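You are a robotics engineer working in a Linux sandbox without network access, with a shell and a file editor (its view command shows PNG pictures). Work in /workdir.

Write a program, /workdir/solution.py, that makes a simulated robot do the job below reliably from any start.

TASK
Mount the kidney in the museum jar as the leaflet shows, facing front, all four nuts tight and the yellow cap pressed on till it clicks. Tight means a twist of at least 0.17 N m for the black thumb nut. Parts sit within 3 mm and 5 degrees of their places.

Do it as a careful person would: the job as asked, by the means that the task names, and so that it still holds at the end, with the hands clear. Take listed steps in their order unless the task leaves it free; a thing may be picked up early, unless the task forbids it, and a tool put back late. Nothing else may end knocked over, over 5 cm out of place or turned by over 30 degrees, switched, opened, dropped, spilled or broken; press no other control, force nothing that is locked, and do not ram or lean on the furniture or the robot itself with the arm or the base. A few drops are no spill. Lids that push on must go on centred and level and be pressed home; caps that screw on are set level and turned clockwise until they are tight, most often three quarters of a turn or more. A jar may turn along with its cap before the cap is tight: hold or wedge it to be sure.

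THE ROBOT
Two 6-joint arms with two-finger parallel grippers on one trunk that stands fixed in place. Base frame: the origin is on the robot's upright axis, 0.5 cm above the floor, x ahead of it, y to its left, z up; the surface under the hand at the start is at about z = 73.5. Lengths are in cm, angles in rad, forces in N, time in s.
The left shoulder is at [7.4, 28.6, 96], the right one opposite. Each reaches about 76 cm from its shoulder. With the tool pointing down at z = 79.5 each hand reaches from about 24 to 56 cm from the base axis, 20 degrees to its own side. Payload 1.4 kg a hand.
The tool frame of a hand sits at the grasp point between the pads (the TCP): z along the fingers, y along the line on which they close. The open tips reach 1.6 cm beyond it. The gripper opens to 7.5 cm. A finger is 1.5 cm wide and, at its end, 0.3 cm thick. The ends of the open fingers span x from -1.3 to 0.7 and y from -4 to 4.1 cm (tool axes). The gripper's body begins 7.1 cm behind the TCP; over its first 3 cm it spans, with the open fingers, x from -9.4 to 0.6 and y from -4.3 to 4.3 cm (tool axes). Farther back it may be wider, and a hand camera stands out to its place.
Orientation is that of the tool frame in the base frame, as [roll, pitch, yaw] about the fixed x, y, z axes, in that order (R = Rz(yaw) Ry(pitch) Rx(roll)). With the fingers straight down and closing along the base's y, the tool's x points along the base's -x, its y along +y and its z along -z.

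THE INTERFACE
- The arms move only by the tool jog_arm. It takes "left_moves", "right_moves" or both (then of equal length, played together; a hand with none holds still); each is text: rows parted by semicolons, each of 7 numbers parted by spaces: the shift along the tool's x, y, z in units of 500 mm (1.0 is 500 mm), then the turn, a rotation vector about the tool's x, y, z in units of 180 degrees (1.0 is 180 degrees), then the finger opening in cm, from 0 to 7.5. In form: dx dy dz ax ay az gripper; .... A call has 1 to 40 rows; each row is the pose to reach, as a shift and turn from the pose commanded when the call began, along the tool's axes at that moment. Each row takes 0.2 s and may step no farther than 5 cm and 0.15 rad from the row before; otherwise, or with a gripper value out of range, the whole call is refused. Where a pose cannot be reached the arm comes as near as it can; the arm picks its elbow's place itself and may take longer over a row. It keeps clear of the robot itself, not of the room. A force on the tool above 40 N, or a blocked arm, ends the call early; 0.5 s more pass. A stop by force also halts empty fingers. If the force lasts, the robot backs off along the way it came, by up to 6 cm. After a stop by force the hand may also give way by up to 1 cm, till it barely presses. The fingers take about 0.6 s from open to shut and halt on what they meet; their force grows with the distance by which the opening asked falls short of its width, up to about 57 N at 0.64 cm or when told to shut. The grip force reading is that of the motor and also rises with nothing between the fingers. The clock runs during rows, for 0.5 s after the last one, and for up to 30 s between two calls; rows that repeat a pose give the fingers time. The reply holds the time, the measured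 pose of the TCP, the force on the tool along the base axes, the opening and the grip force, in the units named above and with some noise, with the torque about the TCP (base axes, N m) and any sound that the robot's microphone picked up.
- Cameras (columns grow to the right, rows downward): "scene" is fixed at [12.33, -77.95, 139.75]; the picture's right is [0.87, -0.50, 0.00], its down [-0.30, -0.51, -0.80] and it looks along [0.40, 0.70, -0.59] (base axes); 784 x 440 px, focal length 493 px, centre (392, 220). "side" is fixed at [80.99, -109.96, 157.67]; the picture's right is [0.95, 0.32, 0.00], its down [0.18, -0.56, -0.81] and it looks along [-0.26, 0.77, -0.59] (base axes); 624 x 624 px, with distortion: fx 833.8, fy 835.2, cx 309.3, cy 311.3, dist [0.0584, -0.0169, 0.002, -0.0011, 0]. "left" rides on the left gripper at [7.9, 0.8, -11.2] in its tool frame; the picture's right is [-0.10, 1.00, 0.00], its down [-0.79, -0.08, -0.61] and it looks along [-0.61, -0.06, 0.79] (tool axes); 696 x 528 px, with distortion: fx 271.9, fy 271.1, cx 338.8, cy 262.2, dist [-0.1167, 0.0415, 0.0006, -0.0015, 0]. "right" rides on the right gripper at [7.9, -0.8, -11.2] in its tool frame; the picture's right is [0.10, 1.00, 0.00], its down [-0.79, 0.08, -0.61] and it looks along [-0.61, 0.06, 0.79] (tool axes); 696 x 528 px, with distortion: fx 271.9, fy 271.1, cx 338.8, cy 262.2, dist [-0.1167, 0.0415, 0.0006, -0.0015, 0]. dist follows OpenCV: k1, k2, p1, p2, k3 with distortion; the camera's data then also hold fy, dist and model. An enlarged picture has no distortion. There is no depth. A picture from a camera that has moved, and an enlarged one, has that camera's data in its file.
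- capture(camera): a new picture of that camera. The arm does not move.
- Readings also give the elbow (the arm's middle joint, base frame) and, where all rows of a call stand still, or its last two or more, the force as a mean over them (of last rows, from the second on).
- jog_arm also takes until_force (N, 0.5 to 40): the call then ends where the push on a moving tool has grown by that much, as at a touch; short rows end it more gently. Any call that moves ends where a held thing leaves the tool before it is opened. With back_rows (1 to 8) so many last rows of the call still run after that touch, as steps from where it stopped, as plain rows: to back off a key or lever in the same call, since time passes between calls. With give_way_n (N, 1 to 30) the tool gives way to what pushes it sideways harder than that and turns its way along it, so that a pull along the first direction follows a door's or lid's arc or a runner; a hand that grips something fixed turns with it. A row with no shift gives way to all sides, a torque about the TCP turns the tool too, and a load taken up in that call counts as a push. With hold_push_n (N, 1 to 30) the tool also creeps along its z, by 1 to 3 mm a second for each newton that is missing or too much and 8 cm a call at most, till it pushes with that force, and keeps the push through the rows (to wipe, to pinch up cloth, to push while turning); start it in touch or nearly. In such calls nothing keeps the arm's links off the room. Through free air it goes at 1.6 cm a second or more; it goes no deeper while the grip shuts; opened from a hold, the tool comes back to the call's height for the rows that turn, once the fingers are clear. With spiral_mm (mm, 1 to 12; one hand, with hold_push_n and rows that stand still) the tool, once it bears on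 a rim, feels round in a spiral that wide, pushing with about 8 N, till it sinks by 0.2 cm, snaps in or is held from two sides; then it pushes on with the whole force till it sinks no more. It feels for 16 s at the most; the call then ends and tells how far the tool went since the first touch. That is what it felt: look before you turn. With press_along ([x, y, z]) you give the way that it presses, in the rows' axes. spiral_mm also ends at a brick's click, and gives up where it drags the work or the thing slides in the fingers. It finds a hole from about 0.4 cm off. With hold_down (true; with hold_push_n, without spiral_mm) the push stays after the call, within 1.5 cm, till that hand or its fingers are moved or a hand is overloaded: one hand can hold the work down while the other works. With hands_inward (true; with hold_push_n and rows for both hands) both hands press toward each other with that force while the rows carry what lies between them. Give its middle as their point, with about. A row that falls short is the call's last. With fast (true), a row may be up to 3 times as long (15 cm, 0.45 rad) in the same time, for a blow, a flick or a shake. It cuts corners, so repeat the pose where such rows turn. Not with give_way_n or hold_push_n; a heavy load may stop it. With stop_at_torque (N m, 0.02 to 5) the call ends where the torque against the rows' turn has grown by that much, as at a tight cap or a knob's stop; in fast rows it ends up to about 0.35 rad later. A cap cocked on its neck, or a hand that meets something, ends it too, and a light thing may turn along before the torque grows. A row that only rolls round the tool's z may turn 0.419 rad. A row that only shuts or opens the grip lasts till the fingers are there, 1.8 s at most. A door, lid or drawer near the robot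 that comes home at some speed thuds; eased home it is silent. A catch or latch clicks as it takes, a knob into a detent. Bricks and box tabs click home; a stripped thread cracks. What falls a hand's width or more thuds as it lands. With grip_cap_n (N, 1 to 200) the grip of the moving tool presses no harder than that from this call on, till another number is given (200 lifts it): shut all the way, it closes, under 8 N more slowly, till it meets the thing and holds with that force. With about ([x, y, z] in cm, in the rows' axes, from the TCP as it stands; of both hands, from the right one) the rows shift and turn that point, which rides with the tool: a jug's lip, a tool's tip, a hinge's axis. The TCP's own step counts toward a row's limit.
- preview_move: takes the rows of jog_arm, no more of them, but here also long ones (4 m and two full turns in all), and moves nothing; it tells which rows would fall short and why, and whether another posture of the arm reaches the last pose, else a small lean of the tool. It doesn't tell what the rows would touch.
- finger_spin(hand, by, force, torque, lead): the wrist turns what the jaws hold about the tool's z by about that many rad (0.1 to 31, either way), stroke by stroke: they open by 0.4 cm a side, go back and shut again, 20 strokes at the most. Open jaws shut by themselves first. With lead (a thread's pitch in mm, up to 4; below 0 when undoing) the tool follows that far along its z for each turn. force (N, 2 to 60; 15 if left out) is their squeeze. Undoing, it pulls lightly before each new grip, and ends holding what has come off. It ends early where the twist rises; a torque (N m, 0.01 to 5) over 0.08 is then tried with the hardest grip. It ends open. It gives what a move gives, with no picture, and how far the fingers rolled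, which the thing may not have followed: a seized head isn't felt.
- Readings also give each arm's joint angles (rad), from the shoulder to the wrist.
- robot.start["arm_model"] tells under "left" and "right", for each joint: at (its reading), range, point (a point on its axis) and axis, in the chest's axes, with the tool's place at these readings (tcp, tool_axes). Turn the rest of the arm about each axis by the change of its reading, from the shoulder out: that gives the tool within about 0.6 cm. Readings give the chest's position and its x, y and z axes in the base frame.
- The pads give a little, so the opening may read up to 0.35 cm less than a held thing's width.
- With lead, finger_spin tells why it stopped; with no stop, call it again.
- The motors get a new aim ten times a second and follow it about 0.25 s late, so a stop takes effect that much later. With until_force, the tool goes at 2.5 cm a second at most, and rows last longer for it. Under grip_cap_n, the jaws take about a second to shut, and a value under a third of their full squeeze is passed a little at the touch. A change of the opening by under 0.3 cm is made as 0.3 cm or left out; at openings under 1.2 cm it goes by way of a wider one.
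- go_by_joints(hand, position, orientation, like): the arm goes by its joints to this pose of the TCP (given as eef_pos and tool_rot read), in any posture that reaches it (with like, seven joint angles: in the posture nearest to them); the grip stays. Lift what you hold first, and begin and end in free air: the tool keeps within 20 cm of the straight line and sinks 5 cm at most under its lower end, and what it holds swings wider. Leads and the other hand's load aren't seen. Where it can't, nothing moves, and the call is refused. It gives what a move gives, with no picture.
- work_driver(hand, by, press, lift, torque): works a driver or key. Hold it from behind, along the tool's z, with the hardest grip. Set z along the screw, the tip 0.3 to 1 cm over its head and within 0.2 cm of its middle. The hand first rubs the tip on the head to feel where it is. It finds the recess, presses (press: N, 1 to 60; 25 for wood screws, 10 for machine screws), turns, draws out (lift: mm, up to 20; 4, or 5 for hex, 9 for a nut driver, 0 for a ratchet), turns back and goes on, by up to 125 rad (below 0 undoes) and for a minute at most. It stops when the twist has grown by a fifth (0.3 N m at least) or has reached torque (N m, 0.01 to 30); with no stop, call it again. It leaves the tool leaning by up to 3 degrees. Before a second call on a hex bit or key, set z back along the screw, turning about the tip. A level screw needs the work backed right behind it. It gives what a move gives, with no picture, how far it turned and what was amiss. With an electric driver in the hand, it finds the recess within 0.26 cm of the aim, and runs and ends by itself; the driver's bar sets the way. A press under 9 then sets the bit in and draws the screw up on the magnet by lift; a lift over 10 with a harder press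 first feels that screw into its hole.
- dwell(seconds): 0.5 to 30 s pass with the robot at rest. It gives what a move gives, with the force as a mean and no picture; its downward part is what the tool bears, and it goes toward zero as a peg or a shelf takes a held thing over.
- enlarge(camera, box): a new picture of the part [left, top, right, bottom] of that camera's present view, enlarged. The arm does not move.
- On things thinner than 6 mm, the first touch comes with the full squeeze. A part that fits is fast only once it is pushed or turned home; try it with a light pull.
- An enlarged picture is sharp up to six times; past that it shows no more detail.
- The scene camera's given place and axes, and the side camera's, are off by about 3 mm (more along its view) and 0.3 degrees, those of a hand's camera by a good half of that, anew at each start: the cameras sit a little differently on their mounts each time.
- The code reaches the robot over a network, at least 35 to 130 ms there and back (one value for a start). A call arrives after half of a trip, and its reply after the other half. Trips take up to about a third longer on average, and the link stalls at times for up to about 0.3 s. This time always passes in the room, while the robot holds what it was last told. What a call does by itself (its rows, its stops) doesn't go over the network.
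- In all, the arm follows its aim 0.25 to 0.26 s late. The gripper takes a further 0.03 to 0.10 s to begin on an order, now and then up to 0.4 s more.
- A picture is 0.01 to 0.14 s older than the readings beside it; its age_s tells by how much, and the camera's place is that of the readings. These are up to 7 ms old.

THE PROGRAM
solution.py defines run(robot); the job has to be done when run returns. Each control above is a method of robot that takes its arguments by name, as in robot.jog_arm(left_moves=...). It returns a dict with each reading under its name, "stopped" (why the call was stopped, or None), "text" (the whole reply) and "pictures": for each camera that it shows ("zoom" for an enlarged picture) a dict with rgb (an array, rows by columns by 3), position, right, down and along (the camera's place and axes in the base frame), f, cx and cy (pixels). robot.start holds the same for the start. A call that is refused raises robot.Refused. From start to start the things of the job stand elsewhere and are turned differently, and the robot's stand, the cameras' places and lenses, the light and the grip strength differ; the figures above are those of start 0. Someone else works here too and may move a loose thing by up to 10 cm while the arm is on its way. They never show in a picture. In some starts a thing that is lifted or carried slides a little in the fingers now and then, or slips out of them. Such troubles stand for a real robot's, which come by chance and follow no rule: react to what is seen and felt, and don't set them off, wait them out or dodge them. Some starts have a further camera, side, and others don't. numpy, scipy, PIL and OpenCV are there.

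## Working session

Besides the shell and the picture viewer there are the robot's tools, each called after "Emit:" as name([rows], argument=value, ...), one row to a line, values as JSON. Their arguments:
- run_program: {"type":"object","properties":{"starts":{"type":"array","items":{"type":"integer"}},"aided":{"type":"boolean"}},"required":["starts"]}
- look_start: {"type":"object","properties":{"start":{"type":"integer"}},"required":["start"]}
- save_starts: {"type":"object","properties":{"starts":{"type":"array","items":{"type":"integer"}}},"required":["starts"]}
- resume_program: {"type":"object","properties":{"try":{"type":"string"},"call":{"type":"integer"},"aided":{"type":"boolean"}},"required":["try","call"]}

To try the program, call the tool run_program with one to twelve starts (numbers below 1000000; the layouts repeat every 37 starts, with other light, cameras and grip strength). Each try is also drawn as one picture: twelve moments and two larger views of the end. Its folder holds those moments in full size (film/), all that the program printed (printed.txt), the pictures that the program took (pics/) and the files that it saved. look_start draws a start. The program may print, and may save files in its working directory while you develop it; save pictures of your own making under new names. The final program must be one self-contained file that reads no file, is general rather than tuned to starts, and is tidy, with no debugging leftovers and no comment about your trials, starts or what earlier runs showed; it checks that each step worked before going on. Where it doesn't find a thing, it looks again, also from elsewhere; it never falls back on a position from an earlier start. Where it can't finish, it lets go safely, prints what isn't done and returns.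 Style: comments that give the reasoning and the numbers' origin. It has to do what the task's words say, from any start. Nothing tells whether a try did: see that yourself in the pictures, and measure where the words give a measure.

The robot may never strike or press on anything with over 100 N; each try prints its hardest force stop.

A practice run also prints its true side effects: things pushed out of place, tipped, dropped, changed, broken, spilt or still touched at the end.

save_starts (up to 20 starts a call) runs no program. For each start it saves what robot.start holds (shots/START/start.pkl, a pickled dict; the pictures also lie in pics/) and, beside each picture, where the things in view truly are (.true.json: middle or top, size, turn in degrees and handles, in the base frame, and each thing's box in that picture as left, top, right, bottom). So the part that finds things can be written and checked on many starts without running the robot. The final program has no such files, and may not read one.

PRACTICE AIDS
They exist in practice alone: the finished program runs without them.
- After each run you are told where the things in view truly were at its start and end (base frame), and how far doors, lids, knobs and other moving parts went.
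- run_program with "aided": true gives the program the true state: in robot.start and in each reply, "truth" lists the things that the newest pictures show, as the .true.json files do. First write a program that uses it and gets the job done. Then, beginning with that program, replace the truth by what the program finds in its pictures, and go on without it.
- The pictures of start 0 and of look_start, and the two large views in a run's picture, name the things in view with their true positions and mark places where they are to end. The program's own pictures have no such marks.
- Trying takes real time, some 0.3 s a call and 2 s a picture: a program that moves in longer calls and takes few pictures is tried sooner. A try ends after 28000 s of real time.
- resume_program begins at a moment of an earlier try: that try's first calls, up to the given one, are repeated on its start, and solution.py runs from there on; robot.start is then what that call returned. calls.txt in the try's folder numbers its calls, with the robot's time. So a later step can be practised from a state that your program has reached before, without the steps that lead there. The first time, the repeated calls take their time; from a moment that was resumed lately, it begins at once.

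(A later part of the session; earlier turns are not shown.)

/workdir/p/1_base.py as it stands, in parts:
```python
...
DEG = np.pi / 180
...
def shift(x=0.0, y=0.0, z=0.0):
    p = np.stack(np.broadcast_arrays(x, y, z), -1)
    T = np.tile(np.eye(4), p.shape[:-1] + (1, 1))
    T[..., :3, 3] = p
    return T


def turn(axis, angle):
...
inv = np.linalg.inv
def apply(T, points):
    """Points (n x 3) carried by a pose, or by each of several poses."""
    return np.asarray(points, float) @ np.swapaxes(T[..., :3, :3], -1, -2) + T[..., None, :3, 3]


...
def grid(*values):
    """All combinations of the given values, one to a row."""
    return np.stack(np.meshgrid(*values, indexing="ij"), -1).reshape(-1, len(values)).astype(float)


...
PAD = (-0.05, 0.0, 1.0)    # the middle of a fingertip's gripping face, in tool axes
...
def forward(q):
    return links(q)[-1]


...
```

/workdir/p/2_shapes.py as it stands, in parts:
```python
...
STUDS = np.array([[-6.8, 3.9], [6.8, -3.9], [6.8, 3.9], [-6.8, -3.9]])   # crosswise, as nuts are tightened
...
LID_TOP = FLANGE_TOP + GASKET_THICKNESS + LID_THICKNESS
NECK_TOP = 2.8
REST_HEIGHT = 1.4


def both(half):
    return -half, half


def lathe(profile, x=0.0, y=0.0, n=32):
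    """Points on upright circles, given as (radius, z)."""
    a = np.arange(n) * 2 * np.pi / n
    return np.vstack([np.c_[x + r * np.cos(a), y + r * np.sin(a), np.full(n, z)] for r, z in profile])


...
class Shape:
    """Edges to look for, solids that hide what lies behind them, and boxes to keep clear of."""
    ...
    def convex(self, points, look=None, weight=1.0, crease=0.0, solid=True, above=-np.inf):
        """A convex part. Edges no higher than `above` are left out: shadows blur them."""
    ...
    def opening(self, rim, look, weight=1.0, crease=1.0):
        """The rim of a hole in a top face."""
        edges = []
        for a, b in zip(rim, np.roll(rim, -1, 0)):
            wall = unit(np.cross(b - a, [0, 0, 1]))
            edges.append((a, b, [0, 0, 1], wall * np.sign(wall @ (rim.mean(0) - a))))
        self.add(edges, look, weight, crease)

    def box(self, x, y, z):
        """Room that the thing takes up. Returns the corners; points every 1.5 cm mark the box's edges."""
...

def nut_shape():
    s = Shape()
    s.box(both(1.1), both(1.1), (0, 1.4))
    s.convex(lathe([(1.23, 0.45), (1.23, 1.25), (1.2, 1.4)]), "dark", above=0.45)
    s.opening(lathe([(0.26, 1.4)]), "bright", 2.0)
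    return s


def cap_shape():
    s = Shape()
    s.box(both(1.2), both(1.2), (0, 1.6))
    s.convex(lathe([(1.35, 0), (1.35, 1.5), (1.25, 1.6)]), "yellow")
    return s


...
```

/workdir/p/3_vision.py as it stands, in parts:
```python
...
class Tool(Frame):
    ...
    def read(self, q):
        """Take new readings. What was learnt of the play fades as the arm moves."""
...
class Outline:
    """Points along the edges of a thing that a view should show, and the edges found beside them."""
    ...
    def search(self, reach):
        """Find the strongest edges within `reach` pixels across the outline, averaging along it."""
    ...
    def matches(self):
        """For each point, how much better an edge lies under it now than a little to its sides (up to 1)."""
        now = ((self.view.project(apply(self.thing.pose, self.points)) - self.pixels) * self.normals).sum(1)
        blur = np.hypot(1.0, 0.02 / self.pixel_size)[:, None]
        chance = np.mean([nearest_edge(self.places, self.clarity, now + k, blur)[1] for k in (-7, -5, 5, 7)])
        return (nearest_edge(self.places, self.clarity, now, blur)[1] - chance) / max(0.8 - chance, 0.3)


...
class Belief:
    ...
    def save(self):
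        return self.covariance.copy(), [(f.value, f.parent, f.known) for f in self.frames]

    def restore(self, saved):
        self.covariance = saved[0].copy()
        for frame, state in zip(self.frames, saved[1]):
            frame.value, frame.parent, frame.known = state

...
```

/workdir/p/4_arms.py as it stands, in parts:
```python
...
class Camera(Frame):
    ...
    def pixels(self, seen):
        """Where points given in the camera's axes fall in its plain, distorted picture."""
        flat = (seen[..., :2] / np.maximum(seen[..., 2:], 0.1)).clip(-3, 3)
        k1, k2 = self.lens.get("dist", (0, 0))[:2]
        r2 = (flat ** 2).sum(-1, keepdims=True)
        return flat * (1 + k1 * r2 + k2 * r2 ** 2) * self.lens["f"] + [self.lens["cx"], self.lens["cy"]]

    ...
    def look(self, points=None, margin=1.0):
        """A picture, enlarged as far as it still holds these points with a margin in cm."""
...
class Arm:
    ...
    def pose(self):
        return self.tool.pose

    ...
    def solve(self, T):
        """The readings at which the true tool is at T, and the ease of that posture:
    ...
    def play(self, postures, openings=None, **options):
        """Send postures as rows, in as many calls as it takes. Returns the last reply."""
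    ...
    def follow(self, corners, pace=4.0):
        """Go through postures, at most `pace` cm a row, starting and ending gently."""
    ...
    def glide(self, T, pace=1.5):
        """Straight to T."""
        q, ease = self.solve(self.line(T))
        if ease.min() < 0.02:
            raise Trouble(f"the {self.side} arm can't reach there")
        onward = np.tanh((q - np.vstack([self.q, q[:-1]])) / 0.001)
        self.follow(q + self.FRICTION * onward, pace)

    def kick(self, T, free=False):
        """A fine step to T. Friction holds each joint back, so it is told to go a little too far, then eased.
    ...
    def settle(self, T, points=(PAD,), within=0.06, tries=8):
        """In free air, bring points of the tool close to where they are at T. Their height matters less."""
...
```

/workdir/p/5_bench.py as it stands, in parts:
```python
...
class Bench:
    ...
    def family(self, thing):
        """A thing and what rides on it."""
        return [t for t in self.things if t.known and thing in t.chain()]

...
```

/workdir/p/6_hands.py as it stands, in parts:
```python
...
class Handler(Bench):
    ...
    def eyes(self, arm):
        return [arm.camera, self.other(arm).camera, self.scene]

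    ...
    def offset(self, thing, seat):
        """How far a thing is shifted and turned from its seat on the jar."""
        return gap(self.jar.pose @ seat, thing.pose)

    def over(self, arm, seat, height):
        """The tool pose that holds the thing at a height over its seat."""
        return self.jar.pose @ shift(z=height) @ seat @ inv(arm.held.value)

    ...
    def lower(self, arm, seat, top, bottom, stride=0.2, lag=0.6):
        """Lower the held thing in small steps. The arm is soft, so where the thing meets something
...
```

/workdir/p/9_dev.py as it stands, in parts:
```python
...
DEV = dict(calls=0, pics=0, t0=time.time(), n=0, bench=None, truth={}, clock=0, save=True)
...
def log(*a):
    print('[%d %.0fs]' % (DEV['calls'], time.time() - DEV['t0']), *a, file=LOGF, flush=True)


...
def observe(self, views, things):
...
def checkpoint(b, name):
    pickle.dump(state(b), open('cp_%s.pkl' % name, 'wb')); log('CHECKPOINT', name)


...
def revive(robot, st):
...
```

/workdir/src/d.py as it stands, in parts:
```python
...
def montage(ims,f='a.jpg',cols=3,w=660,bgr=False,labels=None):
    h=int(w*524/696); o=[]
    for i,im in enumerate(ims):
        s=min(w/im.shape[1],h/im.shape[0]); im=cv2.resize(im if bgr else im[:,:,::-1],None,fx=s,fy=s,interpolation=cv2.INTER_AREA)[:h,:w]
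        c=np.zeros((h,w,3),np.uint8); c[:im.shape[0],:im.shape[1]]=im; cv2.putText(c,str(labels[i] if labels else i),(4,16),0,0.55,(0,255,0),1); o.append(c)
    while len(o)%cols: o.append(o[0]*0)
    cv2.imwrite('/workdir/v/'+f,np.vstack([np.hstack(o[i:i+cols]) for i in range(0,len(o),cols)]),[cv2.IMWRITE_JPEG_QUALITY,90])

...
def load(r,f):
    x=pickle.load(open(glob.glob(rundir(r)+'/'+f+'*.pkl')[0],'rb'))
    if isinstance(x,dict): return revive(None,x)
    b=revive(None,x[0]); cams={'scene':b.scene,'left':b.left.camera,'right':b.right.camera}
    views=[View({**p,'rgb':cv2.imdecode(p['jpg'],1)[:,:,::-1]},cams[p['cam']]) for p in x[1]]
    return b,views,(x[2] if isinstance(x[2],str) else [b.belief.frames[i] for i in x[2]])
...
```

```bash
cd /workdir && python - <<'E'
import re
s=open('p/2_shapes.py').read()
old=s[s.index('def nut_shape'):s.index('def cap_shape')]
new='''def nut_shape():
    s = Shape()
    s.box(both(1.1), both(1.1), (0, NUT_HEIGHT))
    s.convex(lathe([(0.75, 0), (0.75, 0.45)]), "dark", 0.7)
    s.convex(lathe([(1.22, 0.42), (1.26, 0.5), (1.26, 1.2), (1.12, 1.3)]), "dark", 0.5)
    s.convex(lathe([(1.12, 1.3), (1.12, NUT_HEIGHT)]), "plain", 1.0, 1.0, above=1.3)      # its top shines grey
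    s.opening(lathe([(0.26, NUT_HEIGHT)]), "bright", 2.0)
    return s


'''
s=s.replace(old,new).replace("REST_HEIGHT = 1.4\n","REST_HEIGHT = 1.4\nNUT_HEIGHT = 1.4\n")
open('p/2_shapes.py','w').write(s)
E
cat > /tmp/a.py <<'E'
exec(open('/workdir/src/d.py').read())
ims=[]
for f in ('s031','s032','s033','s034'):
    b,views,things=load('014',f)
    fits=b.belief.observe(views,things)
    for v in views:
        im=v.rgb.copy()
        o=Outline(v,things[0])
        if len(o.points)<12: continue
        o.search(10); m=o.matches()
        c=o.pixels.mean(0); r=np.ptp(o.pixels,axis=0).max()*0.65
        s=450/r
        M=np.array([[s,0,450-s*c[0]],[0,s,340-s*c[1]]]); im=cv2.warpAffine(im,M,(900,680),flags=cv2.INTER_CUBIC)
        im=(255*(im/255.)**0.6).astype(np.uint8)
        for p,k in zip(o.pixels@M[:,:2].T+M[:,2],m): cv2.circle(im,tuple(int(x*8) for x in p),12,(0,255,0) if k>.4 else (255,0,255),-1,cv2.LINE_AA,3)
        ims.append(im[::-1,::-1])
montage(ims,'a.jpg',3,660)
E
python /tmp/a.py
```

```text
[249 1s] o031 0.4s r:0.45 nut (35.17 -21.75 0.00 | -0.0 -0.0 -180.0) d0.01
[252 1s] o032 0.4s r:0.62 nut (35.18 -21.75 0.00 | -0.0 -0.0 180.0) d0.01
[259 2s] o033 0.2s r:0.79 s:0.91 nut (0.52 0.01 1.82 | -146.8 3.4 85.1) d0.06
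[270 3s] o034 1.5s r:0.82/0.83/0.32/0.83 l:0.87/0.66/0.86/0.75 nut (0.52 -0.01 1.85 | -145.4 2.9 84.7) d0.11; jar (50.42 -6.99 -0.00 | 0.0 0.0 -95.9) d0.04; gasket (-0.00 -0.03 14.00 | 0.0 0.0 179.9) d0.00; lid (-0.05 -0.09 14.40 | 0.1 -0.1 0.1) d0.00
```

View /workdir/v/a.jpg

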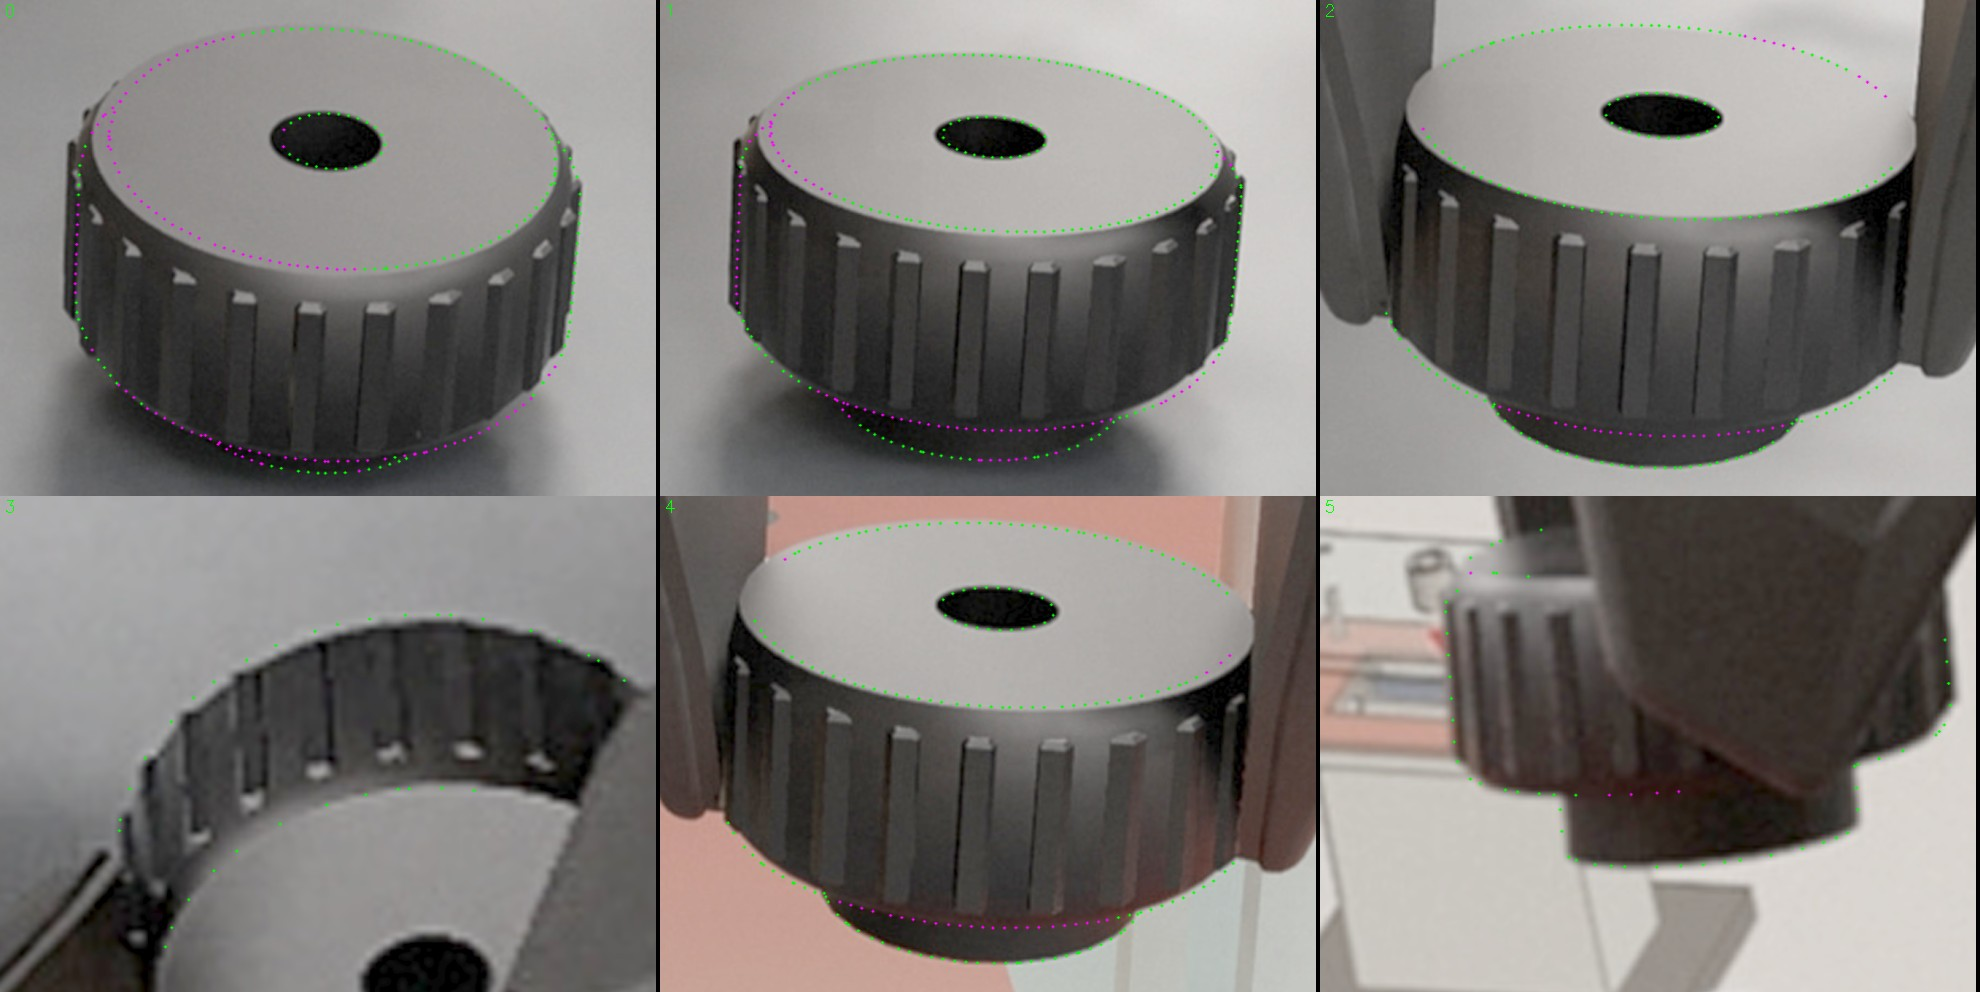

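```bash
cd /workdir && cat > /tmp/a.py <<'E'
exec(open('/workdir/src/d.py').read())
LOGF=open('/dev/null','w')
def nut(rt,rr,rh,ro,H=1.4,z0=.42):
    s = Shape()
    s.box(both(1.1), both(1.1), (0, H))
    s.convex(lathe([(rh, 0), (rh, 0.45)]), "dark", 0.7)
    s.convex(lathe([(rt, z0), (rr, z0+.1), (rr, 1.2), (rt, 1.3)]), "dark", 0.5)
    s.convex(lathe([(rt, 1.3), (rt, H)]), "plain", 1.0, 1.0, above=1.3)
    s.opening(lathe([(ro, H)]), "bright", 2.0)
    return s
D=[load('014',f) for f in ('s031','s032','s033','s034')]
S=[d[0].belief.save() for d in D]
for P in [(1.12,1.26,.75,.26),(1.15,1.28,.75,.27),(1.17,1.28,.75,.27),(1.17,1.29,.75,.28),(1.17,1.29,.75,.28,1.4,.4),(1.19,1.30,.76,.28,1.4,.4),(1.17,1.29,.75,.28,1.42,.4)]:
    out=[]
    for (b,views,things),s in zip(D,S):
        b.belief.restore(s); things[0].shape=nut(*P); z=(inv(b.right.pose)@things[0].pose)[:3,3]
        f=b.belief.observe(views,things)[things[0]]
        out.append('%s %s'%(np.array(f),(inv(b.right.pose)@things[0].pose)[:3,3]-z))
    print(P,' '.join(out))
E
python /tmp/a.py
```

```text
(1.12, 1.26, 0.75, 0.26) [0.51] [-0.03 -0.09 -0.05] [0.69] [ 0.03 -0.02 -0.05] [0.96 0.81] [ 0.02 -0.04 -0.01] [0.82 0.81] [-0.06 -0.01  0.08]
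(1.15, 1.28, 0.75, 0.27) [0.81] [-0.02 -0.07 -0.05] [0.84] [ 0.01 -0.01 -0.02] [0.95 0.85] [ 0.01 -0.04  0.01] [0.89 0.86] [-0.05  0.    0.08]
(1.17, 1.28, 0.75, 0.27) [0.84] [-0.04 -0.07 -0.02] [0.85] [-0.01 -0.01 -0.  ] [0.97 0.85] [ 0.01 -0.04  0.02] [0.91 0.86] [-0.05  0.    0.08]
(1.17, 1.29, 0.75, 0.28) [0.85] [-0.05 -0.07 -0.  ] [0.86] [-0.01 -0.01  0.01] [0.95 0.85] [ 0.   -0.04  0.03] [0.91 0.89] [-0.05  0.    0.08]
(1.17, 1.29, 0.75, 0.28, 1.4, 0.4) [0.83] [-0.05 -0.07  0.  ] [0.84] [-0.02 -0.01  0.02] [0.93 0.85] [-0.02 -0.04  0.06] [0.91 0.88] [-0.05  0.    0.08]
(1.19, 1.3, 0.76, 0.28, 1.4, 0.4) [0.82] [-0.08 -0.07  0.05] [0.82] [-0.04 -0.    0.05] [0.93 0.84] [-0.04 -0.04  0.09] [0.91 0.87] [-0.05  0.    0.08]
(1.17, 1.29, 0.75, 0.28, 1.42, 0.4) [0.79] [-0.03 -0.07  0.01] [0.8] [-0.01 -0.    0.03] [0.91 0.84] [-0.06 -0.03  0.14] [0.89 0.89] [-0.05  0.01  0.09]
```

```bash
cd /workdir && python - <<'E'
s=open('p/2_shapes.py').read()
s=s.replace('''lathe([(1.22, 0.42), (1.26, 0.5), (1.26, 1.2), (1.12, 1.3)])''','''lathe([(1.17, 0.42), (1.28, 0.52), (1.28, 1.2), (1.17, 1.3)])''').replace('lathe([(1.12, 1.3), (1.12, NUT_HEIGHT)])','lathe([(1.17, 1.3), (1.17, NUT_HEIGHT)])').replace('lathe([(0.26, NUT_HEIGHT)])','lathe([(0.275, NUT_HEIGHT)])')
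open('p/2_shapes.py','w').write(s)
E
./mk t3.py
```

```text
(no output)
```

Emit:
resume_program(try="012_start0", call=242)

```text
start 0: the program ran to its end; ended at 315 s after 64 calls; force stops 0; side effects: jar nut1 is still touched; picture: runs/015_start0/film.png
truly, at the start (base frame, cm): blue backing plate middle [73.2, 9.0, 79.9], turned -118.0 degrees; kidney mount middle [67.0, 12.3, 79.9], turned -118.0 degrees; red fibre gasket middle [43.6, 21.0, 75.1], turned -111.0 degrees; clear jar lid middle [54.9, -39.5, 74.9], turned 77.0 degrees; black thumb nut middle [39.3, -16.7, 74.2], turned 158.0 degrees; black thumb nut middle [35.1, -21.5, 74.2], turned 26.0 degrees; black thumb nut middle [45.5, -19.0, 74.2], turned -27.0 degrees; black thumb nut middle [44.5, -24.4, 74.2], turned 146.0 degrees; yellow filler cap middle [35.7, -38.6, 74.3], turned -18.0 degrees; museum jar middle [50.3, -6.7, 81.8], turned -96.0 degrees; gasket rest middle [43.6, 21.0, 74.2], turned -111.0 degrees
truly, at the end (base frame, cm): blue backing plate middle [73.2, 9.0, 79.9], turned -118.0 degrees; kidney mount middle [67.0, 12.3, 79.9], turned -118.0 degrees; red fibre gasket middle [50.3, -6.7, 87.7], turned 84.0 degrees; clear jar lid middle [50.2, -6.7, 89.3], turned 84.0 degrees; black thumb nut middle [39.3, -16.7, 74.2], turned 158.0 degrees; black thumb nut middle [46.2, -13.3, 90.9], turned -86.0 degrees; black thumb nut middle [45.5, -19.0, 74.2], turned -27.0 degrees; black thumb nut middle [44.5, -24.4, 74.2], turned 146.0 degrees; yellow filler cap middle [35.7, -38.6, 74.3], turned -18.0 degrees; museum jar middle [50.3, -6.7, 81.8], turned -96.0 degrees; plate holder middle [70.1, 10.7, 75.2], turned -118.0 degrees; gasket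 rest middle [43.6, 21.0, 74.2], turned -111.0 degrees; leaflet middle [82.7, -30.7, 86.8], turned -103.0 degrees
```

```bash
cd /workdir && cut -c1-200 runs/015_start0/log.txt | tail -50; ./m 015 4 480 o036 o037 o038 o039 o04
```

```text
[248 7s] o031 0.2s r:0.82 nut (35.18 -21.75 -0.00 | -0.0 0.0 -180.0) d0.00
[251 9s] o032 0.2s r:0.84 nut (35.18 -21.75 -0.00 | -0.0 0.0 -180.0) d0.00
[254 12s] w 2.32
[258 16s] o033 0.2s r:0.85 s:0.96 nut (0.54 0.01 1.85 | -145.6 3.7 85.4) d0.04
[258 16s] held (35.25 -21.83 77.77 | -0.4 -0.3 179.7)
[258 16s] range 189
[265 30s] o034 2.6s r:0.92/0.84/0.48/0.85 l:0.84/0.61/0.89/0.76 s:0.93/0.83/0.66/0.85 nut (0.52 0.01 1.87 | -145.7 3.6 85.4) d0.03; jar (50.41 -6.99 0.00 | -0.0 0.0 -95.9) d0.03; gasket (-0.00 -0.03 1
[265 30s] align [ 0.04  0.02  2.41 -0.01  0.    0.  ] [-0.05  0.11  2.43 -0.01  0.   -0.  ] doubt 0.009
[277 45s] o035 2.4s r:0.91/0.83/0.44/0.87 l:0.82/0.64/0.89/0.73 s:0.92/0.83/0.62/0.85 nut (0.52 0.01 1.89 | -145.7 3.6 85.3) d0.02; jar (50.40 -6.99 0.00 | -0.0 0.0 -95.9) d0.01; gasket (0.00 -0.03 14
[277 45s] align [0.04 0.01 1.93 0.   0.   0.  ] [-0.02  0.04  1.91  0.    0.   -0.  ] doubt 0.008
[277 45s] CHECKPOINT above
[278 48s] lower 1.60 [-0.08  0.09  1.56  0.07 -0.15 -0.17]
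[279 49s] lower 1.40 [-0.23  0.02  1.47 -0.16  0.24 -0.25]
[280 51s] lower 1.20 [-0.23 -0.12  1.49 -0.32  0.49  0.15]
[281 53s] lower 1.00 [-0.25 -0.18  1.45 -0.49  0.31 -0.28]
[282 55s] lower 0.80 [-0.26 -0.19  1.44 -0.69  0.62 -0.14]
[286 61s] o036 1.3s r:0.89/0.85/0.81/0.90 l:0.85/0.66/0.88/0.73 s:0.93/0.84/0.68/0.86 nut (0.51 0.01 1.90 | -145.7 3.6 85.3) d0.01; jar (50.41 -6.99 0.00 | -0.0 0.0 -95.9) d0.02; gasket (0.00 -0.03 14
[286 61s] nut [-0.26 -0.2   1.5  -0.65  0.79 -0.1 ] [0.2, -0.2, 3.6] [-0.07, 0.04, -0.03]
[286 61s] CHECKPOINT on
[291 73s] o037 1.4s r:0.89/0.85/0.75/0.86 l:0.80/0.68/0.88/0.72 s:0.94/0.81/0.83/0.88 nut (0.51 0.01 1.90 | -145.6 3.6 85.3) d0.00; jar (50.45 -6.98 0.00 | -0.0 0.0 -95.9) d0.03; gasket (0.00 -0.03 14
[291 73s] nut [ -0.43  -0.09   1.5   -0.88   0.59 -24.85] [-0.5, -0.8, 2.7] [-0.03, 0.06, 0.0]
[296 85s] o038 1.9s r:0.88/0.82/0.71/0.84 l:0.62/0.66/0.88/0.72 s:0.71/0.83/0.77/0.89 nut (0.51 0.01 1.90 | -145.6 3.6 85.3) d0.01; jar (50.47 -6.98 0.00 | -0.0 0.0 -95.9) d0.03; gasket (0.00 -0.02 14
[296 85s] nut [ -0.59  -0.04   1.52  -1.     0.74 -49.77] [0.1, -0.8, 1.9] [-0.03, 0.02, 0.0]
[301 98s] o039 1.3s r:0.90/0.82/0.78/0.88 l:0.76/0.68/0.88/0.74 s:0.85/0.83/0.75/0.88 nut (0.51 0.01 1.90 | -145.6 3.6 85.4) d0.00; jar (50.48 -6.99 0.00 | -0.0 0.0 -95.9) d0.01; gasket (0.00 -0.02 14
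[301 98s] nut [ -0.54  -0.07   1.52  -1.34   1.05 -74.6 ] [-1.3, -1.6, 0.5] [0.0, 0.0, 0.0]
[306 110s] o040 1.3s r:0.88/0.90/0.87/0.95 l:0.80/0.67/0.89/0.73 s:0.88/0.82/0.79/0.83 nut (0.50 0.01 1.91 | -145.6 3.6 85.4) d0.01; jar (50.49 -7.00 0.00 | -0.0 0.0 -95.9) d0.01; gasket (-0.00 -0.02 
[306 110s] nut [ -0.51   0.12   1.51  -1.6    0.52 -99.83] [-1.1, -1.9, 1.2] [-0.06, 0.0, -0.01]
[306 110s] CHECKPOINT turned
```

View /workdir/v/m.jpg

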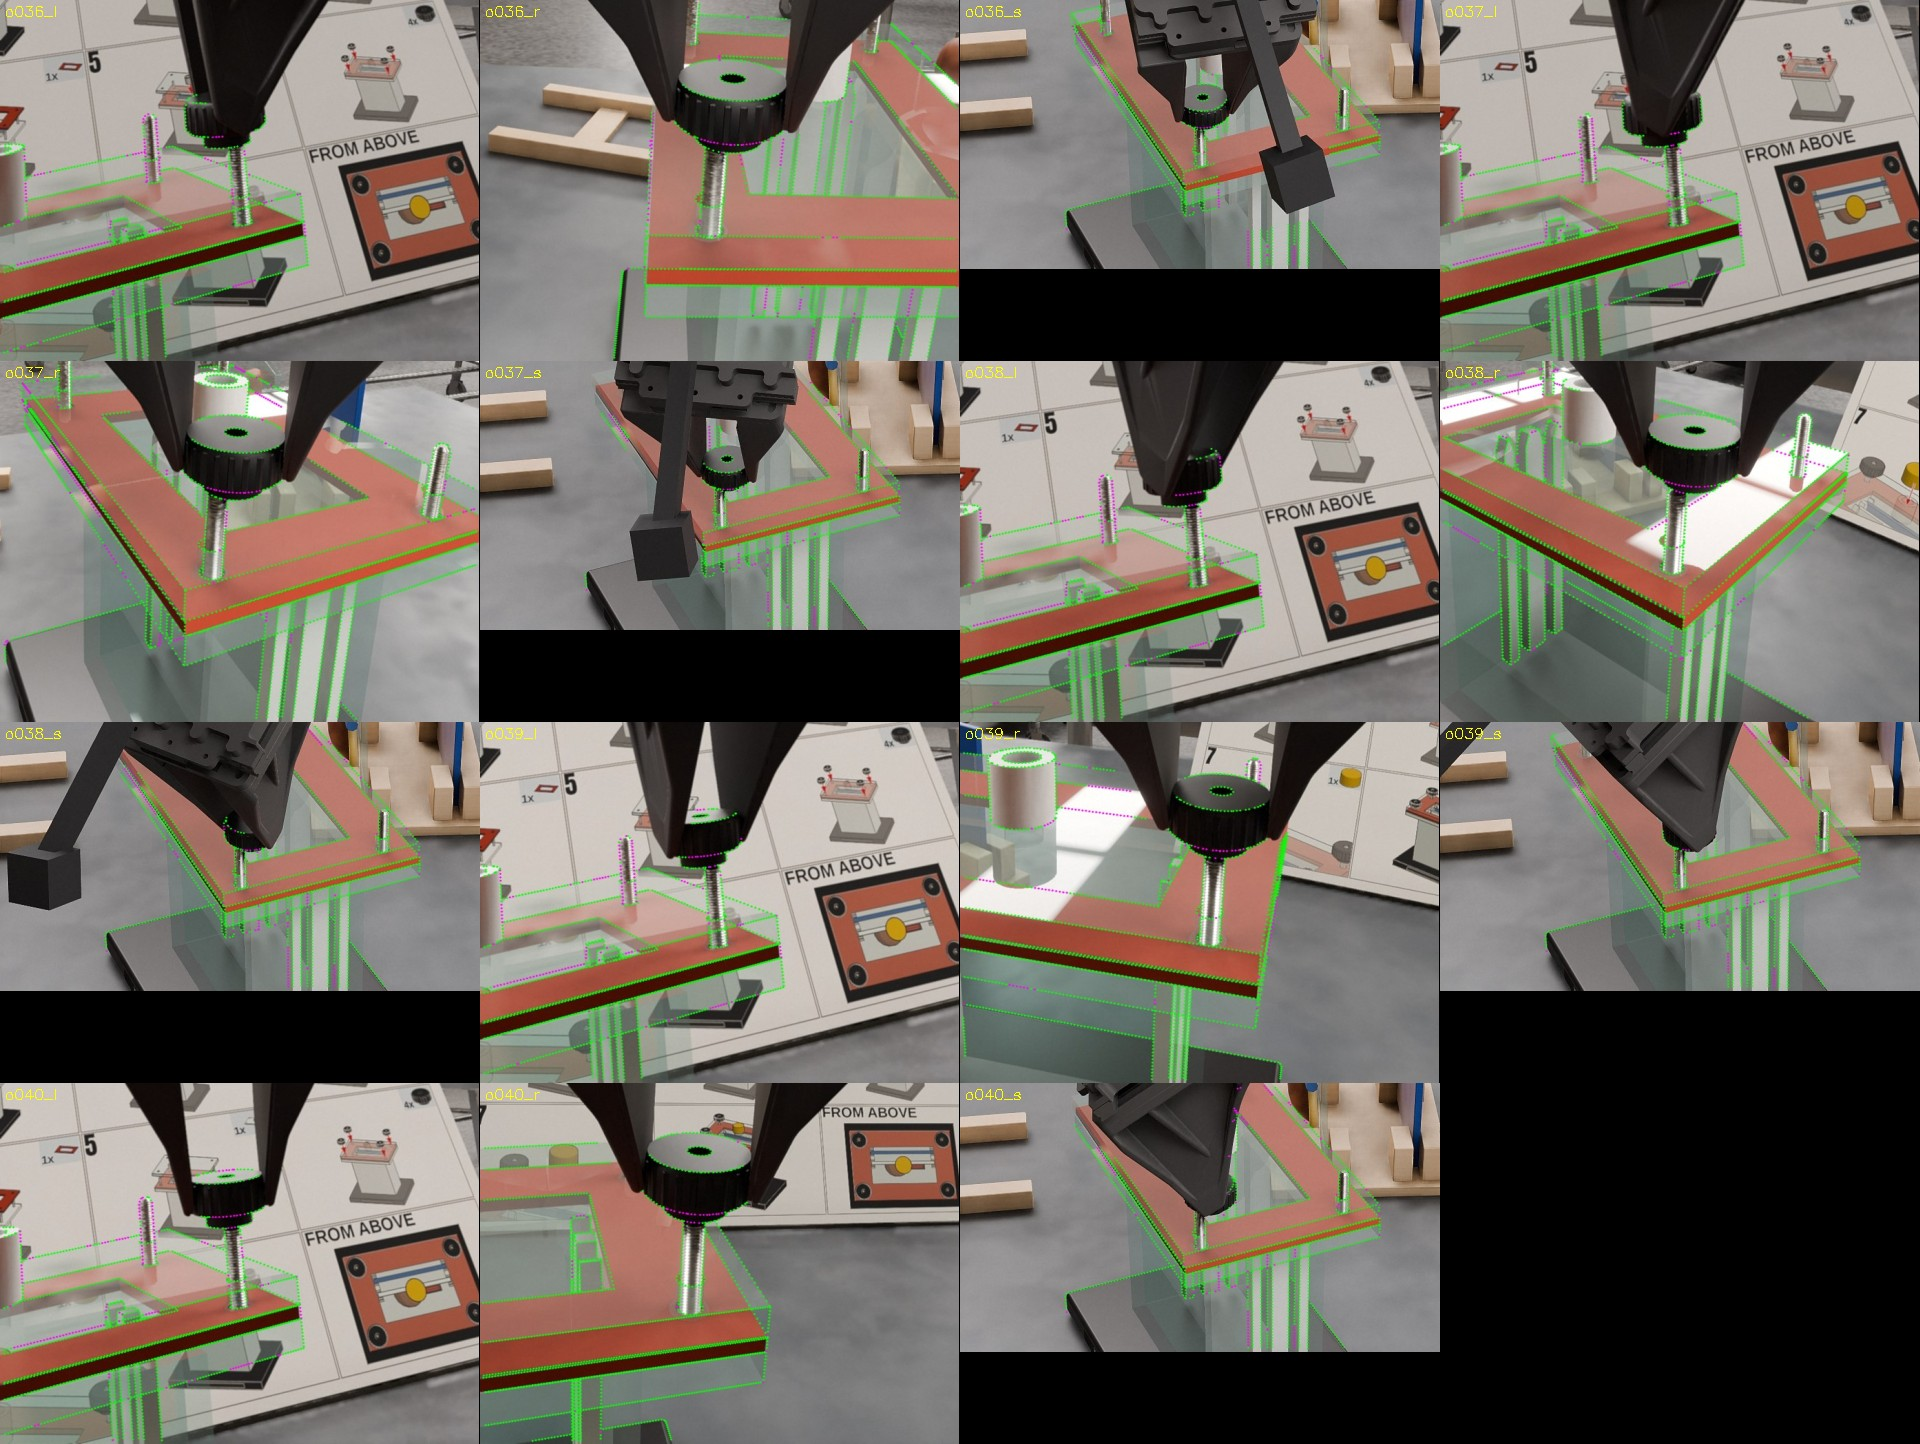

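```bash
cd /workdir && cat > t4.py <<'E'
def run(robot):
    b = revive(robot,'/workdir/runs/015_start0/cp_above.pkl'); a=b.right
    a.glide(shift(z=1.5)@a.pose)
    T0=a.pose; rng=np.random.default_rng(1); log('trim',a.trim*1e3)
    for name,amps in (('single',np.array([3,-2.6,2.2,-1.8,1.5,-1.2,.9,0])),('double',np.repeat([2,-1.7,1.4,-1.1,.8,0],2)),('long',np.linspace(3.5,0,16)*(-1)**np.arange(16))):
        for k in range(8):
            T=shift(*rng.uniform(-.3,.3,3))@T0
            q=a.solve(T)[0]
            way=np.sign(q-a.q)
            a.play(q+a.trim+amps[:,None]*a.FRICTION*way)
            log(name,way,(a.q-q)*1e3,(apply(a.pose,[PAD])-apply(T,[PAD]))[0],(forward(a.q)-forward(q))[:3,3])
E
./mk t4.py
```

```text
(no output)
```

Emit:
resume_program(try="015_start0", call=277)

```text
start 0: the program ran to its end; ended at 359 s after 25 calls; force stops 0; side effects: jar nut1 is still touched; picture: runs/016_start0/film.png
truly, at the start (base frame, cm): blue backing plate middle [73.2, 9.0, 79.9], turned -118.0 degrees; kidney mount middle [67.0, 12.3, 79.9], turned -118.0 degrees; red fibre gasket middle [43.6, 21.0, 75.1], turned -111.0 degrees; clear jar lid middle [54.9, -39.5, 74.9], turned 77.0 degrees; black thumb nut middle [39.3, -16.7, 74.2], turned 158.0 degrees; black thumb nut middle [35.1, -21.5, 74.2], turned 26.0 degrees; black thumb nut middle [45.5, -19.0, 74.2], turned -27.0 degrees; black thumb nut middle [44.5, -24.4, 74.2], turned 146.0 degrees; yellow filler cap middle [35.7, -38.6, 74.3], turned -18.0 degrees; museum jar middle [50.3, -6.7, 81.8], turned -96.0 degrees; gasket rest middle [43.6, 21.0, 74.2], turned -111.0 degrees
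truly, at the end (base frame, cm): blue backing plate middle [73.2, 9.0, 79.9], turned -118.0 degrees; kidney mount middle [67.0, 12.3, 79.9], turned -118.0 degrees; red fibre gasket middle [50.3, -6.7, 87.7], turned 84.0 degrees; clear jar lid middle [50.2, -6.7, 89.3], turned 84.0 degrees; black thumb nut middle [39.3, -16.7, 74.2], turned 158.0 degrees; black thumb nut middle [46.2, -13.3, 92.8], turned 14.0 degrees; black thumb nut middle [45.5, -19.0, 74.2], turned -27.0 degrees; black thumb nut middle [44.5, -24.4, 74.2], turned 146.0 degrees; yellow filler cap middle [35.7, -38.6, 74.3], turned -18.0 degrees; museum jar middle [50.3, -6.7, 81.8], turned -96.0 degrees; gasket rest middle [43.6, 21.0, 74.2], turned -111.0 degrees; plate holder middle [70.1, 10.7, 75.2], turned -118.0 degrees; leaflet middle [82.7, -30.7, 86.8], turned -103.0 degrees
```

```bash
cd /workdir && cut -c1-200 runs/016_start0/log.txt | tail -50
```

```text
[278 33s] trim [ 0.    2.26 -1.72 -2.98 -0.48  0.85]
[279 35s] single [ 1.  1.  1. -1. -1.  1.] [-2.19  0.53  1.74 -4.5   0.59  1.98] [ 0.08 -0.06 -0.04] [ 0.08 -0.06 -0.05]
[280 37s] single [-1.  1. -1.  1.  1. -1.] [-2.66  3.55  0.06 -4.1   1.25  4.  ] [ 0.1  -0.06 -0.12] [ 0.1  -0.06 -0.12]
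[281 39s] single [ 1. -1.  1.  1. -1. -1.] [-2.9   4.72 -0.74 -5.1   1.86 -0.17] [ 0.16 -0.05 -0.13] [ 0.16 -0.05 -0.13]
[282 41s] single [ 1. -1.  1. -1. -1.  1.] [ 0.11 -0.16  3.84 -3.29 -0.49  4.72] [-0.05 -0.   -0.1 ] [-0.04 -0.   -0.09]
[283 43s] single [-1.  1. -1.  1.  1. -1.] [-0.51 -0.25  0.4   1.12 -0.32  0.44] [-0.03 -0.03 -0.01] [-0.03 -0.03 -0.01]
[284 44s] single [-1.  1. -1.  1.  1. -1.] [-0.53  3.52 -1.44  0.22 -2.68  0.44] [ 0.05 -0.06 -0.11] [ 0.05 -0.05 -0.11]
[285 46s] single [ 1. -1.  1.  1.  1.  1.] [-1.29  2.41  2.54 -1.47 -1.61  2.28] [-0.02 -0.08 -0.17] [-0.01 -0.08 -0.17]
[286 49s] single [ 1. -1. -1.  1.  1.  1.] [-1.38  5.45 -4.41  2.85  1.33 -0.96] [ 0.05 -0.02 -0.09] [ 0.06 -0.02 -0.09]
[287 51s] double [ 1.  1. -1. -1. -1.  1.] [-0.52  0.02 -5.71  0.24 -0.51  2.14] [0.14 0.02 0.17] [0.14 0.01 0.17]
[288 54s] double [-1. -1.  1.  1.  1. -1.] [-1.56 -0.73 -2.64  4.86  2.01 -0.67] [-0.03 -0.04  0.09] [-0.02 -0.04  0.09]
[289 57s] double [-1.  1.  1. -1. -1. -1.] [-3.25  1.83 -0.52 -2.36 -0.9   2.91] [ 0.11 -0.12 -0.05] [ 0.11 -0.12 -0.05]
[290 60s] double [ 1.  1. -1.  1. -1.  1.] [-3.18  2.27 -0.19 -2.17 -0.42  1.11] [ 0.1  -0.12 -0.07] [ 0.1  -0.12 -0.08]
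[291 63s] double [ 1. -1.  1. -1. -1.  1.] [-1.06  0.33 -0.47 -3.15 -2.74  1.15] [ 0.11 -0.06  0.01] [ 0.11 -0.06  0.01]
[292 65s] double [ 1. -1. -1.  1.  1.  1.] [-4.1   0.34  4.41 -3.76  1.04 -0.37] [ 0.03 -0.15 -0.12] [ 0.03 -0.15 -0.12]
[293 68s] double [-1.  1. -1.  1.  1. -1.] [-2.78  2.03  1.11 -2.85 -0.05  2.82] [ 0.07 -0.1  -0.1 ] [ 0.07 -0.1  -0.1 ]
[294 71s] double [ 1. -1.  1. -1. -1.  1.] [-0.85  0.72 -0.38 -0.67 -1.36  3.57] [ 0.03 -0.04 -0.02] [ 0.03 -0.04 -0.02]
[295 75s] long [ 1. -1.  1. -1. -1.  1.] [-1.73 -0.84  1.77 -0.07  0.58 -0.98] [-0.01 -0.07 -0.02] [-0.01 -0.07 -0.02]
[296 78s] long [-1.  1. -1.  1.  1. -1.] [-0.26  1.12  2.93 -9.15 -0.33  2.83] [ 0.13  0.02 -0.08] [ 0.12  0.02 -0.09]
[297 82s] long [ 1. -1.  1.  1.  1. -1.] [-1.4   6.31  0.85 -6.87 -0.35  4.94] [ 0.13 -0.02 -0.24] [ 0.12 -0.02 -0.24]
[298 86s] long [ 1.  1. -1.  1. -1.  1.] [ -0.47   0.71   9.15 -11.92   0.06   2.24] [ 0.03 -0.01 -0.24] [ 0.03 -0.01 -0.24]
[299 89s] long [-1. -1.  1.  1.  1. -1.] [-1.23  0.88  3.52 -4.2  -0.34  3.58] [ 0.01 -0.05 -0.12] [ 0.01 -0.05 -0.12]
[300 93s] long [ 1.  1. -1. -1. -1.  1.] [-0.57 -1.89  8.47 -9.41 -2.15  2.16] [ 0.01 -0.06 -0.14] [ 0.01 -0.05 -0.14]
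[301 96s] long [-1. -1. -1.  1.  1. -1.] [ 1.18  1.85  5.06 -6.59 -0.21  2.23] [-0.01  0.05 -0.19] [-0.01  0.05 -0.19]
[302 99s] long [-1.  1. -1.  1.  1. -1.] [-2.14 -0.98  2.21 -7.3   3.56  4.18] [0.11 0.01 0.03] [0.1  0.   0.03]
```

```bash
cd /workdir && cat > t4.py <<'E'
def run(robot):
    b = revive(robot,'/workdir/runs/015_start0/cp_above.pkl'); a=b.right
    a.glide(shift(z=1.5)@a.pose)
    q0=a.told.copy(); r0=a.q.copy(); np.set_printoptions(precision=1)
    way=np.array([1,-1,1,-1,1,1])
    for k in list(range(1,17))+list(range(15,-10,-1))+[-9]*3:
        a.play([q0+k*1e-3*way])
        log(k,(a.q-q0)*1e3*way,DEV['last']['right_force'],DEV['last']['right_ft_torque'])
E
./mk t4.py
```

```text
(no output)
```

Emit:
resume_program(try="015_start0", call=277)

```text
start 0: the program ran to its end; ended at 322 s after 45 calls; force stops 0; side effects: jar nut1 is still touched; picture: runs/017_start0/film.png
truly, at the start (base frame, cm): blue backing plate middle [73.2, 9.0, 79.9], turned -118.0 degrees; kidney mount middle [67.0, 12.3, 79.9], turned -118.0 degrees; red fibre gasket middle [43.6, 21.0, 75.1], turned -111.0 degrees; clear jar lid middle [54.9, -39.5, 74.9], turned 77.0 degrees; black thumb nut middle [39.3, -16.7, 74.2], turned 158.0 degrees; black thumb nut middle [35.1, -21.5, 74.2], turned 26.0 degrees; black thumb nut middle [45.5, -19.0, 74.2], turned -27.0 degrees; black thumb nut middle [44.5, -24.4, 74.2], turned 146.0 degrees; yellow filler cap middle [35.7, -38.6, 74.3], turned -18.0 degrees; museum jar middle [50.3, -6.7, 81.8], turned -96.0 degrees; gasket rest middle [43.6, 21.0, 74.2], turned -111.0 degrees
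truly, at the end (base frame, cm): blue backing plate middle [73.2, 9.0, 79.9], turned -118.0 degrees; kidney mount middle [67.0, 12.3, 79.9], turned -118.0 degrees; red fibre gasket middle [50.3, -6.7, 87.7], turned 84.0 degrees; clear jar lid middle [50.2, -6.7, 89.3], turned 84.0 degrees; black thumb nut middle [39.3, -16.7, 74.2], turned 158.0 degrees; black thumb nut middle [45.9, -13.5, 93.0], turned 14.0 degrees; black thumb nut middle [45.5, -19.0, 74.2], turned -27.0 degrees; black thumb nut middle [44.5, -24.4, 74.2], turned 146.0 degrees; yellow filler cap middle [35.7, -38.6, 74.3], turned -18.0 degrees; museum jar middle [50.3, -6.7, 81.8], turned -96.0 degrees; gasket rest middle [43.6, 21.0, 74.2], turned -111.0 degrees; plate holder middle [70.1, 10.7, 75.2], turned -118.0 degrees; leaflet middle [82.7, -30.7, 86.8], turned -103.0 degrees
```

```bash
cd /workdir && cut -c1-200 runs/017_start0/log.txt | tail -50 | cut -d']' -f2-
```

```text
 1 [-0.2 -6.4  2.6  1.8  0.  -0.1] [-1.3, -0.4, -1.3] [0.01, 0.03, -0.01]
 2 [ 2.2 -5.   2.8  1.9  0.1 -0.1] [1.7, 0.1, 0.4] [-0.03, -0.01, 0.0]
 3 [ 2.  -5.1  3.   1.8  0.  -0.1] [1.5, 0.1, 0.2] [-0.05, 0.02, 0.0]
 4 [ 2.2 -5.2  2.9  1.9  2.1  1.9] [1.7, -1.1, -0.7] [-0.03, -0.04, -0.01]
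 5 [ 2.3 -4.9  2.7  1.9  2.2  1.9] [1.1, -0.1, -0.9] [-0.01, -0.01, 0.03]
 6 [ 2.2 -5.   2.9  1.9  2.1  1.9] [1.1, -0.5, -0.4] [-0.02, -0.03, 0.03]
 7 [ 4.3 -3.4  2.8  1.6  2.6  6. ] [-3.5, -0.9, -1.9] [0.03, -0.06, 0.03]
 8 [ 2.7 -1.8  4.2  3.4  4.3  6. ] [1.7, 0.3, 1.7] [-0.07, 0.11, -0.03]
 9 [6.  1.2 6.1 4.1 4.3 6.9] [1.5, -0.1, 1.1] [-0.01, 0.0, 0.01]
 10 [8.2 3.4 8.6 5.  3.8 9. ] [2.0, 0.4, -0.1] [-0.01, -0.01, 0.01]
 11 [10.2  8.6  9.9  6.1  5.1 12.9] [7.3, 1.1, 0.7] [-0.09, 0.04, 0.03]
 12 [13.   6.6 10.1  8.9  5.4 13.9] [1.6, 0.9, -0.1] [-0.04, 0.02, 0.04]
 13 [10.9  9.6 10.8  9.1  5.3 15.9] [5.3, 2.6, 0.7] [-0.1, 0.02, -0.03]
 14 [13.1  9.6 13.1  8.8  7.4 16. ] [2.0, 0.6, 0.7] [-0.05, 0.02, 0.02]
 15 [14.3 11.6 13.3  8.7  7.1 17.9] [0.8, 0.6, -0.5] [-0.02, -0.03, 0.0]
 16 [17.8 11.4 12.9  9.1  7.3 20.9] [1.8, -0.8, 0.5] [0.02, 0.01, 0.01]
 15 [15.6 11.9 12.9  8.9  7.3 20.9] [-0.8, 0.2, -0.2] [0.0, 0.04, 0.0]
 14 [16.4 11.9 12.9  8.8  7.6 21. ] [0.4, -0.4, 0.0] [-0.01, 0.0, 0.0]
 13 [14.4 12.  13.   8.8  7.2 19.9] [0.1, 0.6, -0.1] [-0.01, 0.0, -0.02]
 12 [12.9 11.2 13.6 10.6  7.3 20. ] [0.5, 0.5, 0.8] [0.01, 0.02, -0.02]
 11 [13.  11.4 13.5 10.7  7.4 20. ] [0.9, 0.7, 0.5] [0.02, 0.0, 0.0]
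 10 [10.9 11.3 13.4 10.8  7.3 15.9] [0.5, 0.2, 0.2] [0.0, 0.02, -0.07]
 9 [10.3 10.8 12.7  9.6  7.  15.8] [-1.7, 0.1, 0.1] [-0.01, 0.01, -0.05]
 8 [ 5.9 11.5 13.5 10.5  9.3 13. ] [-0.4, 0.4, 0.0] [-0.01, 0.05, 0.01]
 7 [ 5.5 11.6 13.   9.   9.2 10.9] [1.5, 0.2, 0.4] [-0.03, 0.01, -0.03]
 6 [ 5.8 11.3 13.   9.1  9.3 12.9] [-1.7, 0.2, -0.2] [0.01, 0.02, -0.01]
 5 [ 5.3 10.3 11.   8.6  9.2 11. ] [-1.8, 0.2, -0.5] [-0.03, -0.01, 0.0]
 4 [ 2.   8.1 11.2  8.   8.9  8.8] [-4.0, -0.2, -2.1] [-0.05, 0.01, 0.01]
 3 [ 3.1  9.  11.2  9.1  5.   8.8] [0.1, -0.6, -0.8] [-0.01, 0.03, 0.01]
 2 [ 2.6  8.5 11.   9.   5.2  8.9] [-1.0, 0.5, 0.0] [-0.01, 0.0, -0.03]
 1 [ 2.7  8.6 11.1  8.9  5.3  8.9] [-1.4, -0.5, -0.3] [0.0, 0.02, -0.03]
 0 [ 0.3  2.1 -3.4 -6.   5.2  5.9] [-0.7, -0.5, -0.6] [0.06, -0.01, -0.02]
 -1 [ 0.3  2.1 -3.4 -6.   5.2  5.9] [-1.7, 0.7, 0.0] [0.01, -0.03, 0.01]
 -2 [-2.9  0.3 -3.2 -6.2  5.5  2. ] [-1.6, 0.6, -0.7] [0.01, 0.0, -0.02]
 -3 [-3.7  0.8 -3.  -5.6  5.  -0.2] [-1.2, -0.3, 0.5] [0.03, -0.01, 0.0]
 -4 [-5.7 -0.4 -3.3 -5.8  4.7 -1.2] [-1.0, -0.1, -0.5] [-0.03, -0.01, 0.0]
 -5 [-6.7  1.4 -0.9 -3.  -2.9 -0.1] [5.2, 0.5, 1.3] [-0.06, 0.05, 0.0]
 -6 [-7.4  0.3 -0.8 -3.6 -3.  -3. ] [0.1, 0.5, 1.2] [0.02, 0.0, -0.02]
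 -7 [-8.9 -0.2 -1.1 -3.  -2.9 -3.1] [-0.6, 0.6, -0.2] [0.0, 0.03, -0.02]
 -8 [-10.2  -0.2  -1.   -3.2  -2.7  -5.1] [-0.4, -0.1, 0.1] [0.0, -0.03, 0.0]
 -9 [-9.3 -1.4 -0.6 -6.9 -7.  -5. ] [-1.6, -0.6, -0.5] [0.05, 0.03, 0.0]
 -9 [-9.3 -1.2 -0.7 -7.  -7.  -5. ] [-0.6, 0.7, -0.4] [-0.02, -0.03, -0.03]
 -9 [-9.3 -1.2 -0.7 -7.  -7.  -5. ] [-1.1, 0.4, -1.3] [0.01, -0.01, 0.0]
 -9 [-9.3 -1.2 -0.7 -7.  -7.  -5. ] [-0.5, -0.6, -0.5] [0.0, 0.02, -0.02]
```

```bash
cd /workdir && cat > t4.py <<'E'
def run(robot):
    b = revive(robot,'/workdir/runs/015_start0/cp_above.pkl'); a=b.right; thing=a.held
    seat=shift(*STUDS[1],LID_TOP); seat=seat@turn('z',b.offset(thing,seat)[5]); keys=np.zeros((1,3))
    def off(): return b.offset(thing,seat)*[1,1,1,57,57,57]
    def see(): b.look(b.eyes(a)[:2],[thing,*b.family(b.jar)],apply(b.jar.pose@seat,grid(both(2.5),both(2.5),(-1,3)))); log('nut',off(),DEV['last']['right_force'],DEV['last']['right_ft_torque'])
    for k in range(8):
        a.settle(b.over(a,seat,1.8),apply(thing.value,keys),0.07); o=off()
        a.kick(b.over(a,seat,1.1)); log('tap',o[:3],off())
        if off()[2]<1.33: break
    see()
    h=b.lower(a,seat,1.1,-.4,0.3)
    see(); checkpoint(b,'on')
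    h=off()[2]
    for k in range(1,5):
        a.follow(a.solve(np.array([b.over(a,seat@turn('z',-(k-1+t)*25*DEG),h-.6) for t in(.33,.66,1)]))[0],3); see()
    checkpoint(b,'turned')
E
./mk t4.py
```

```text
(no output)
```

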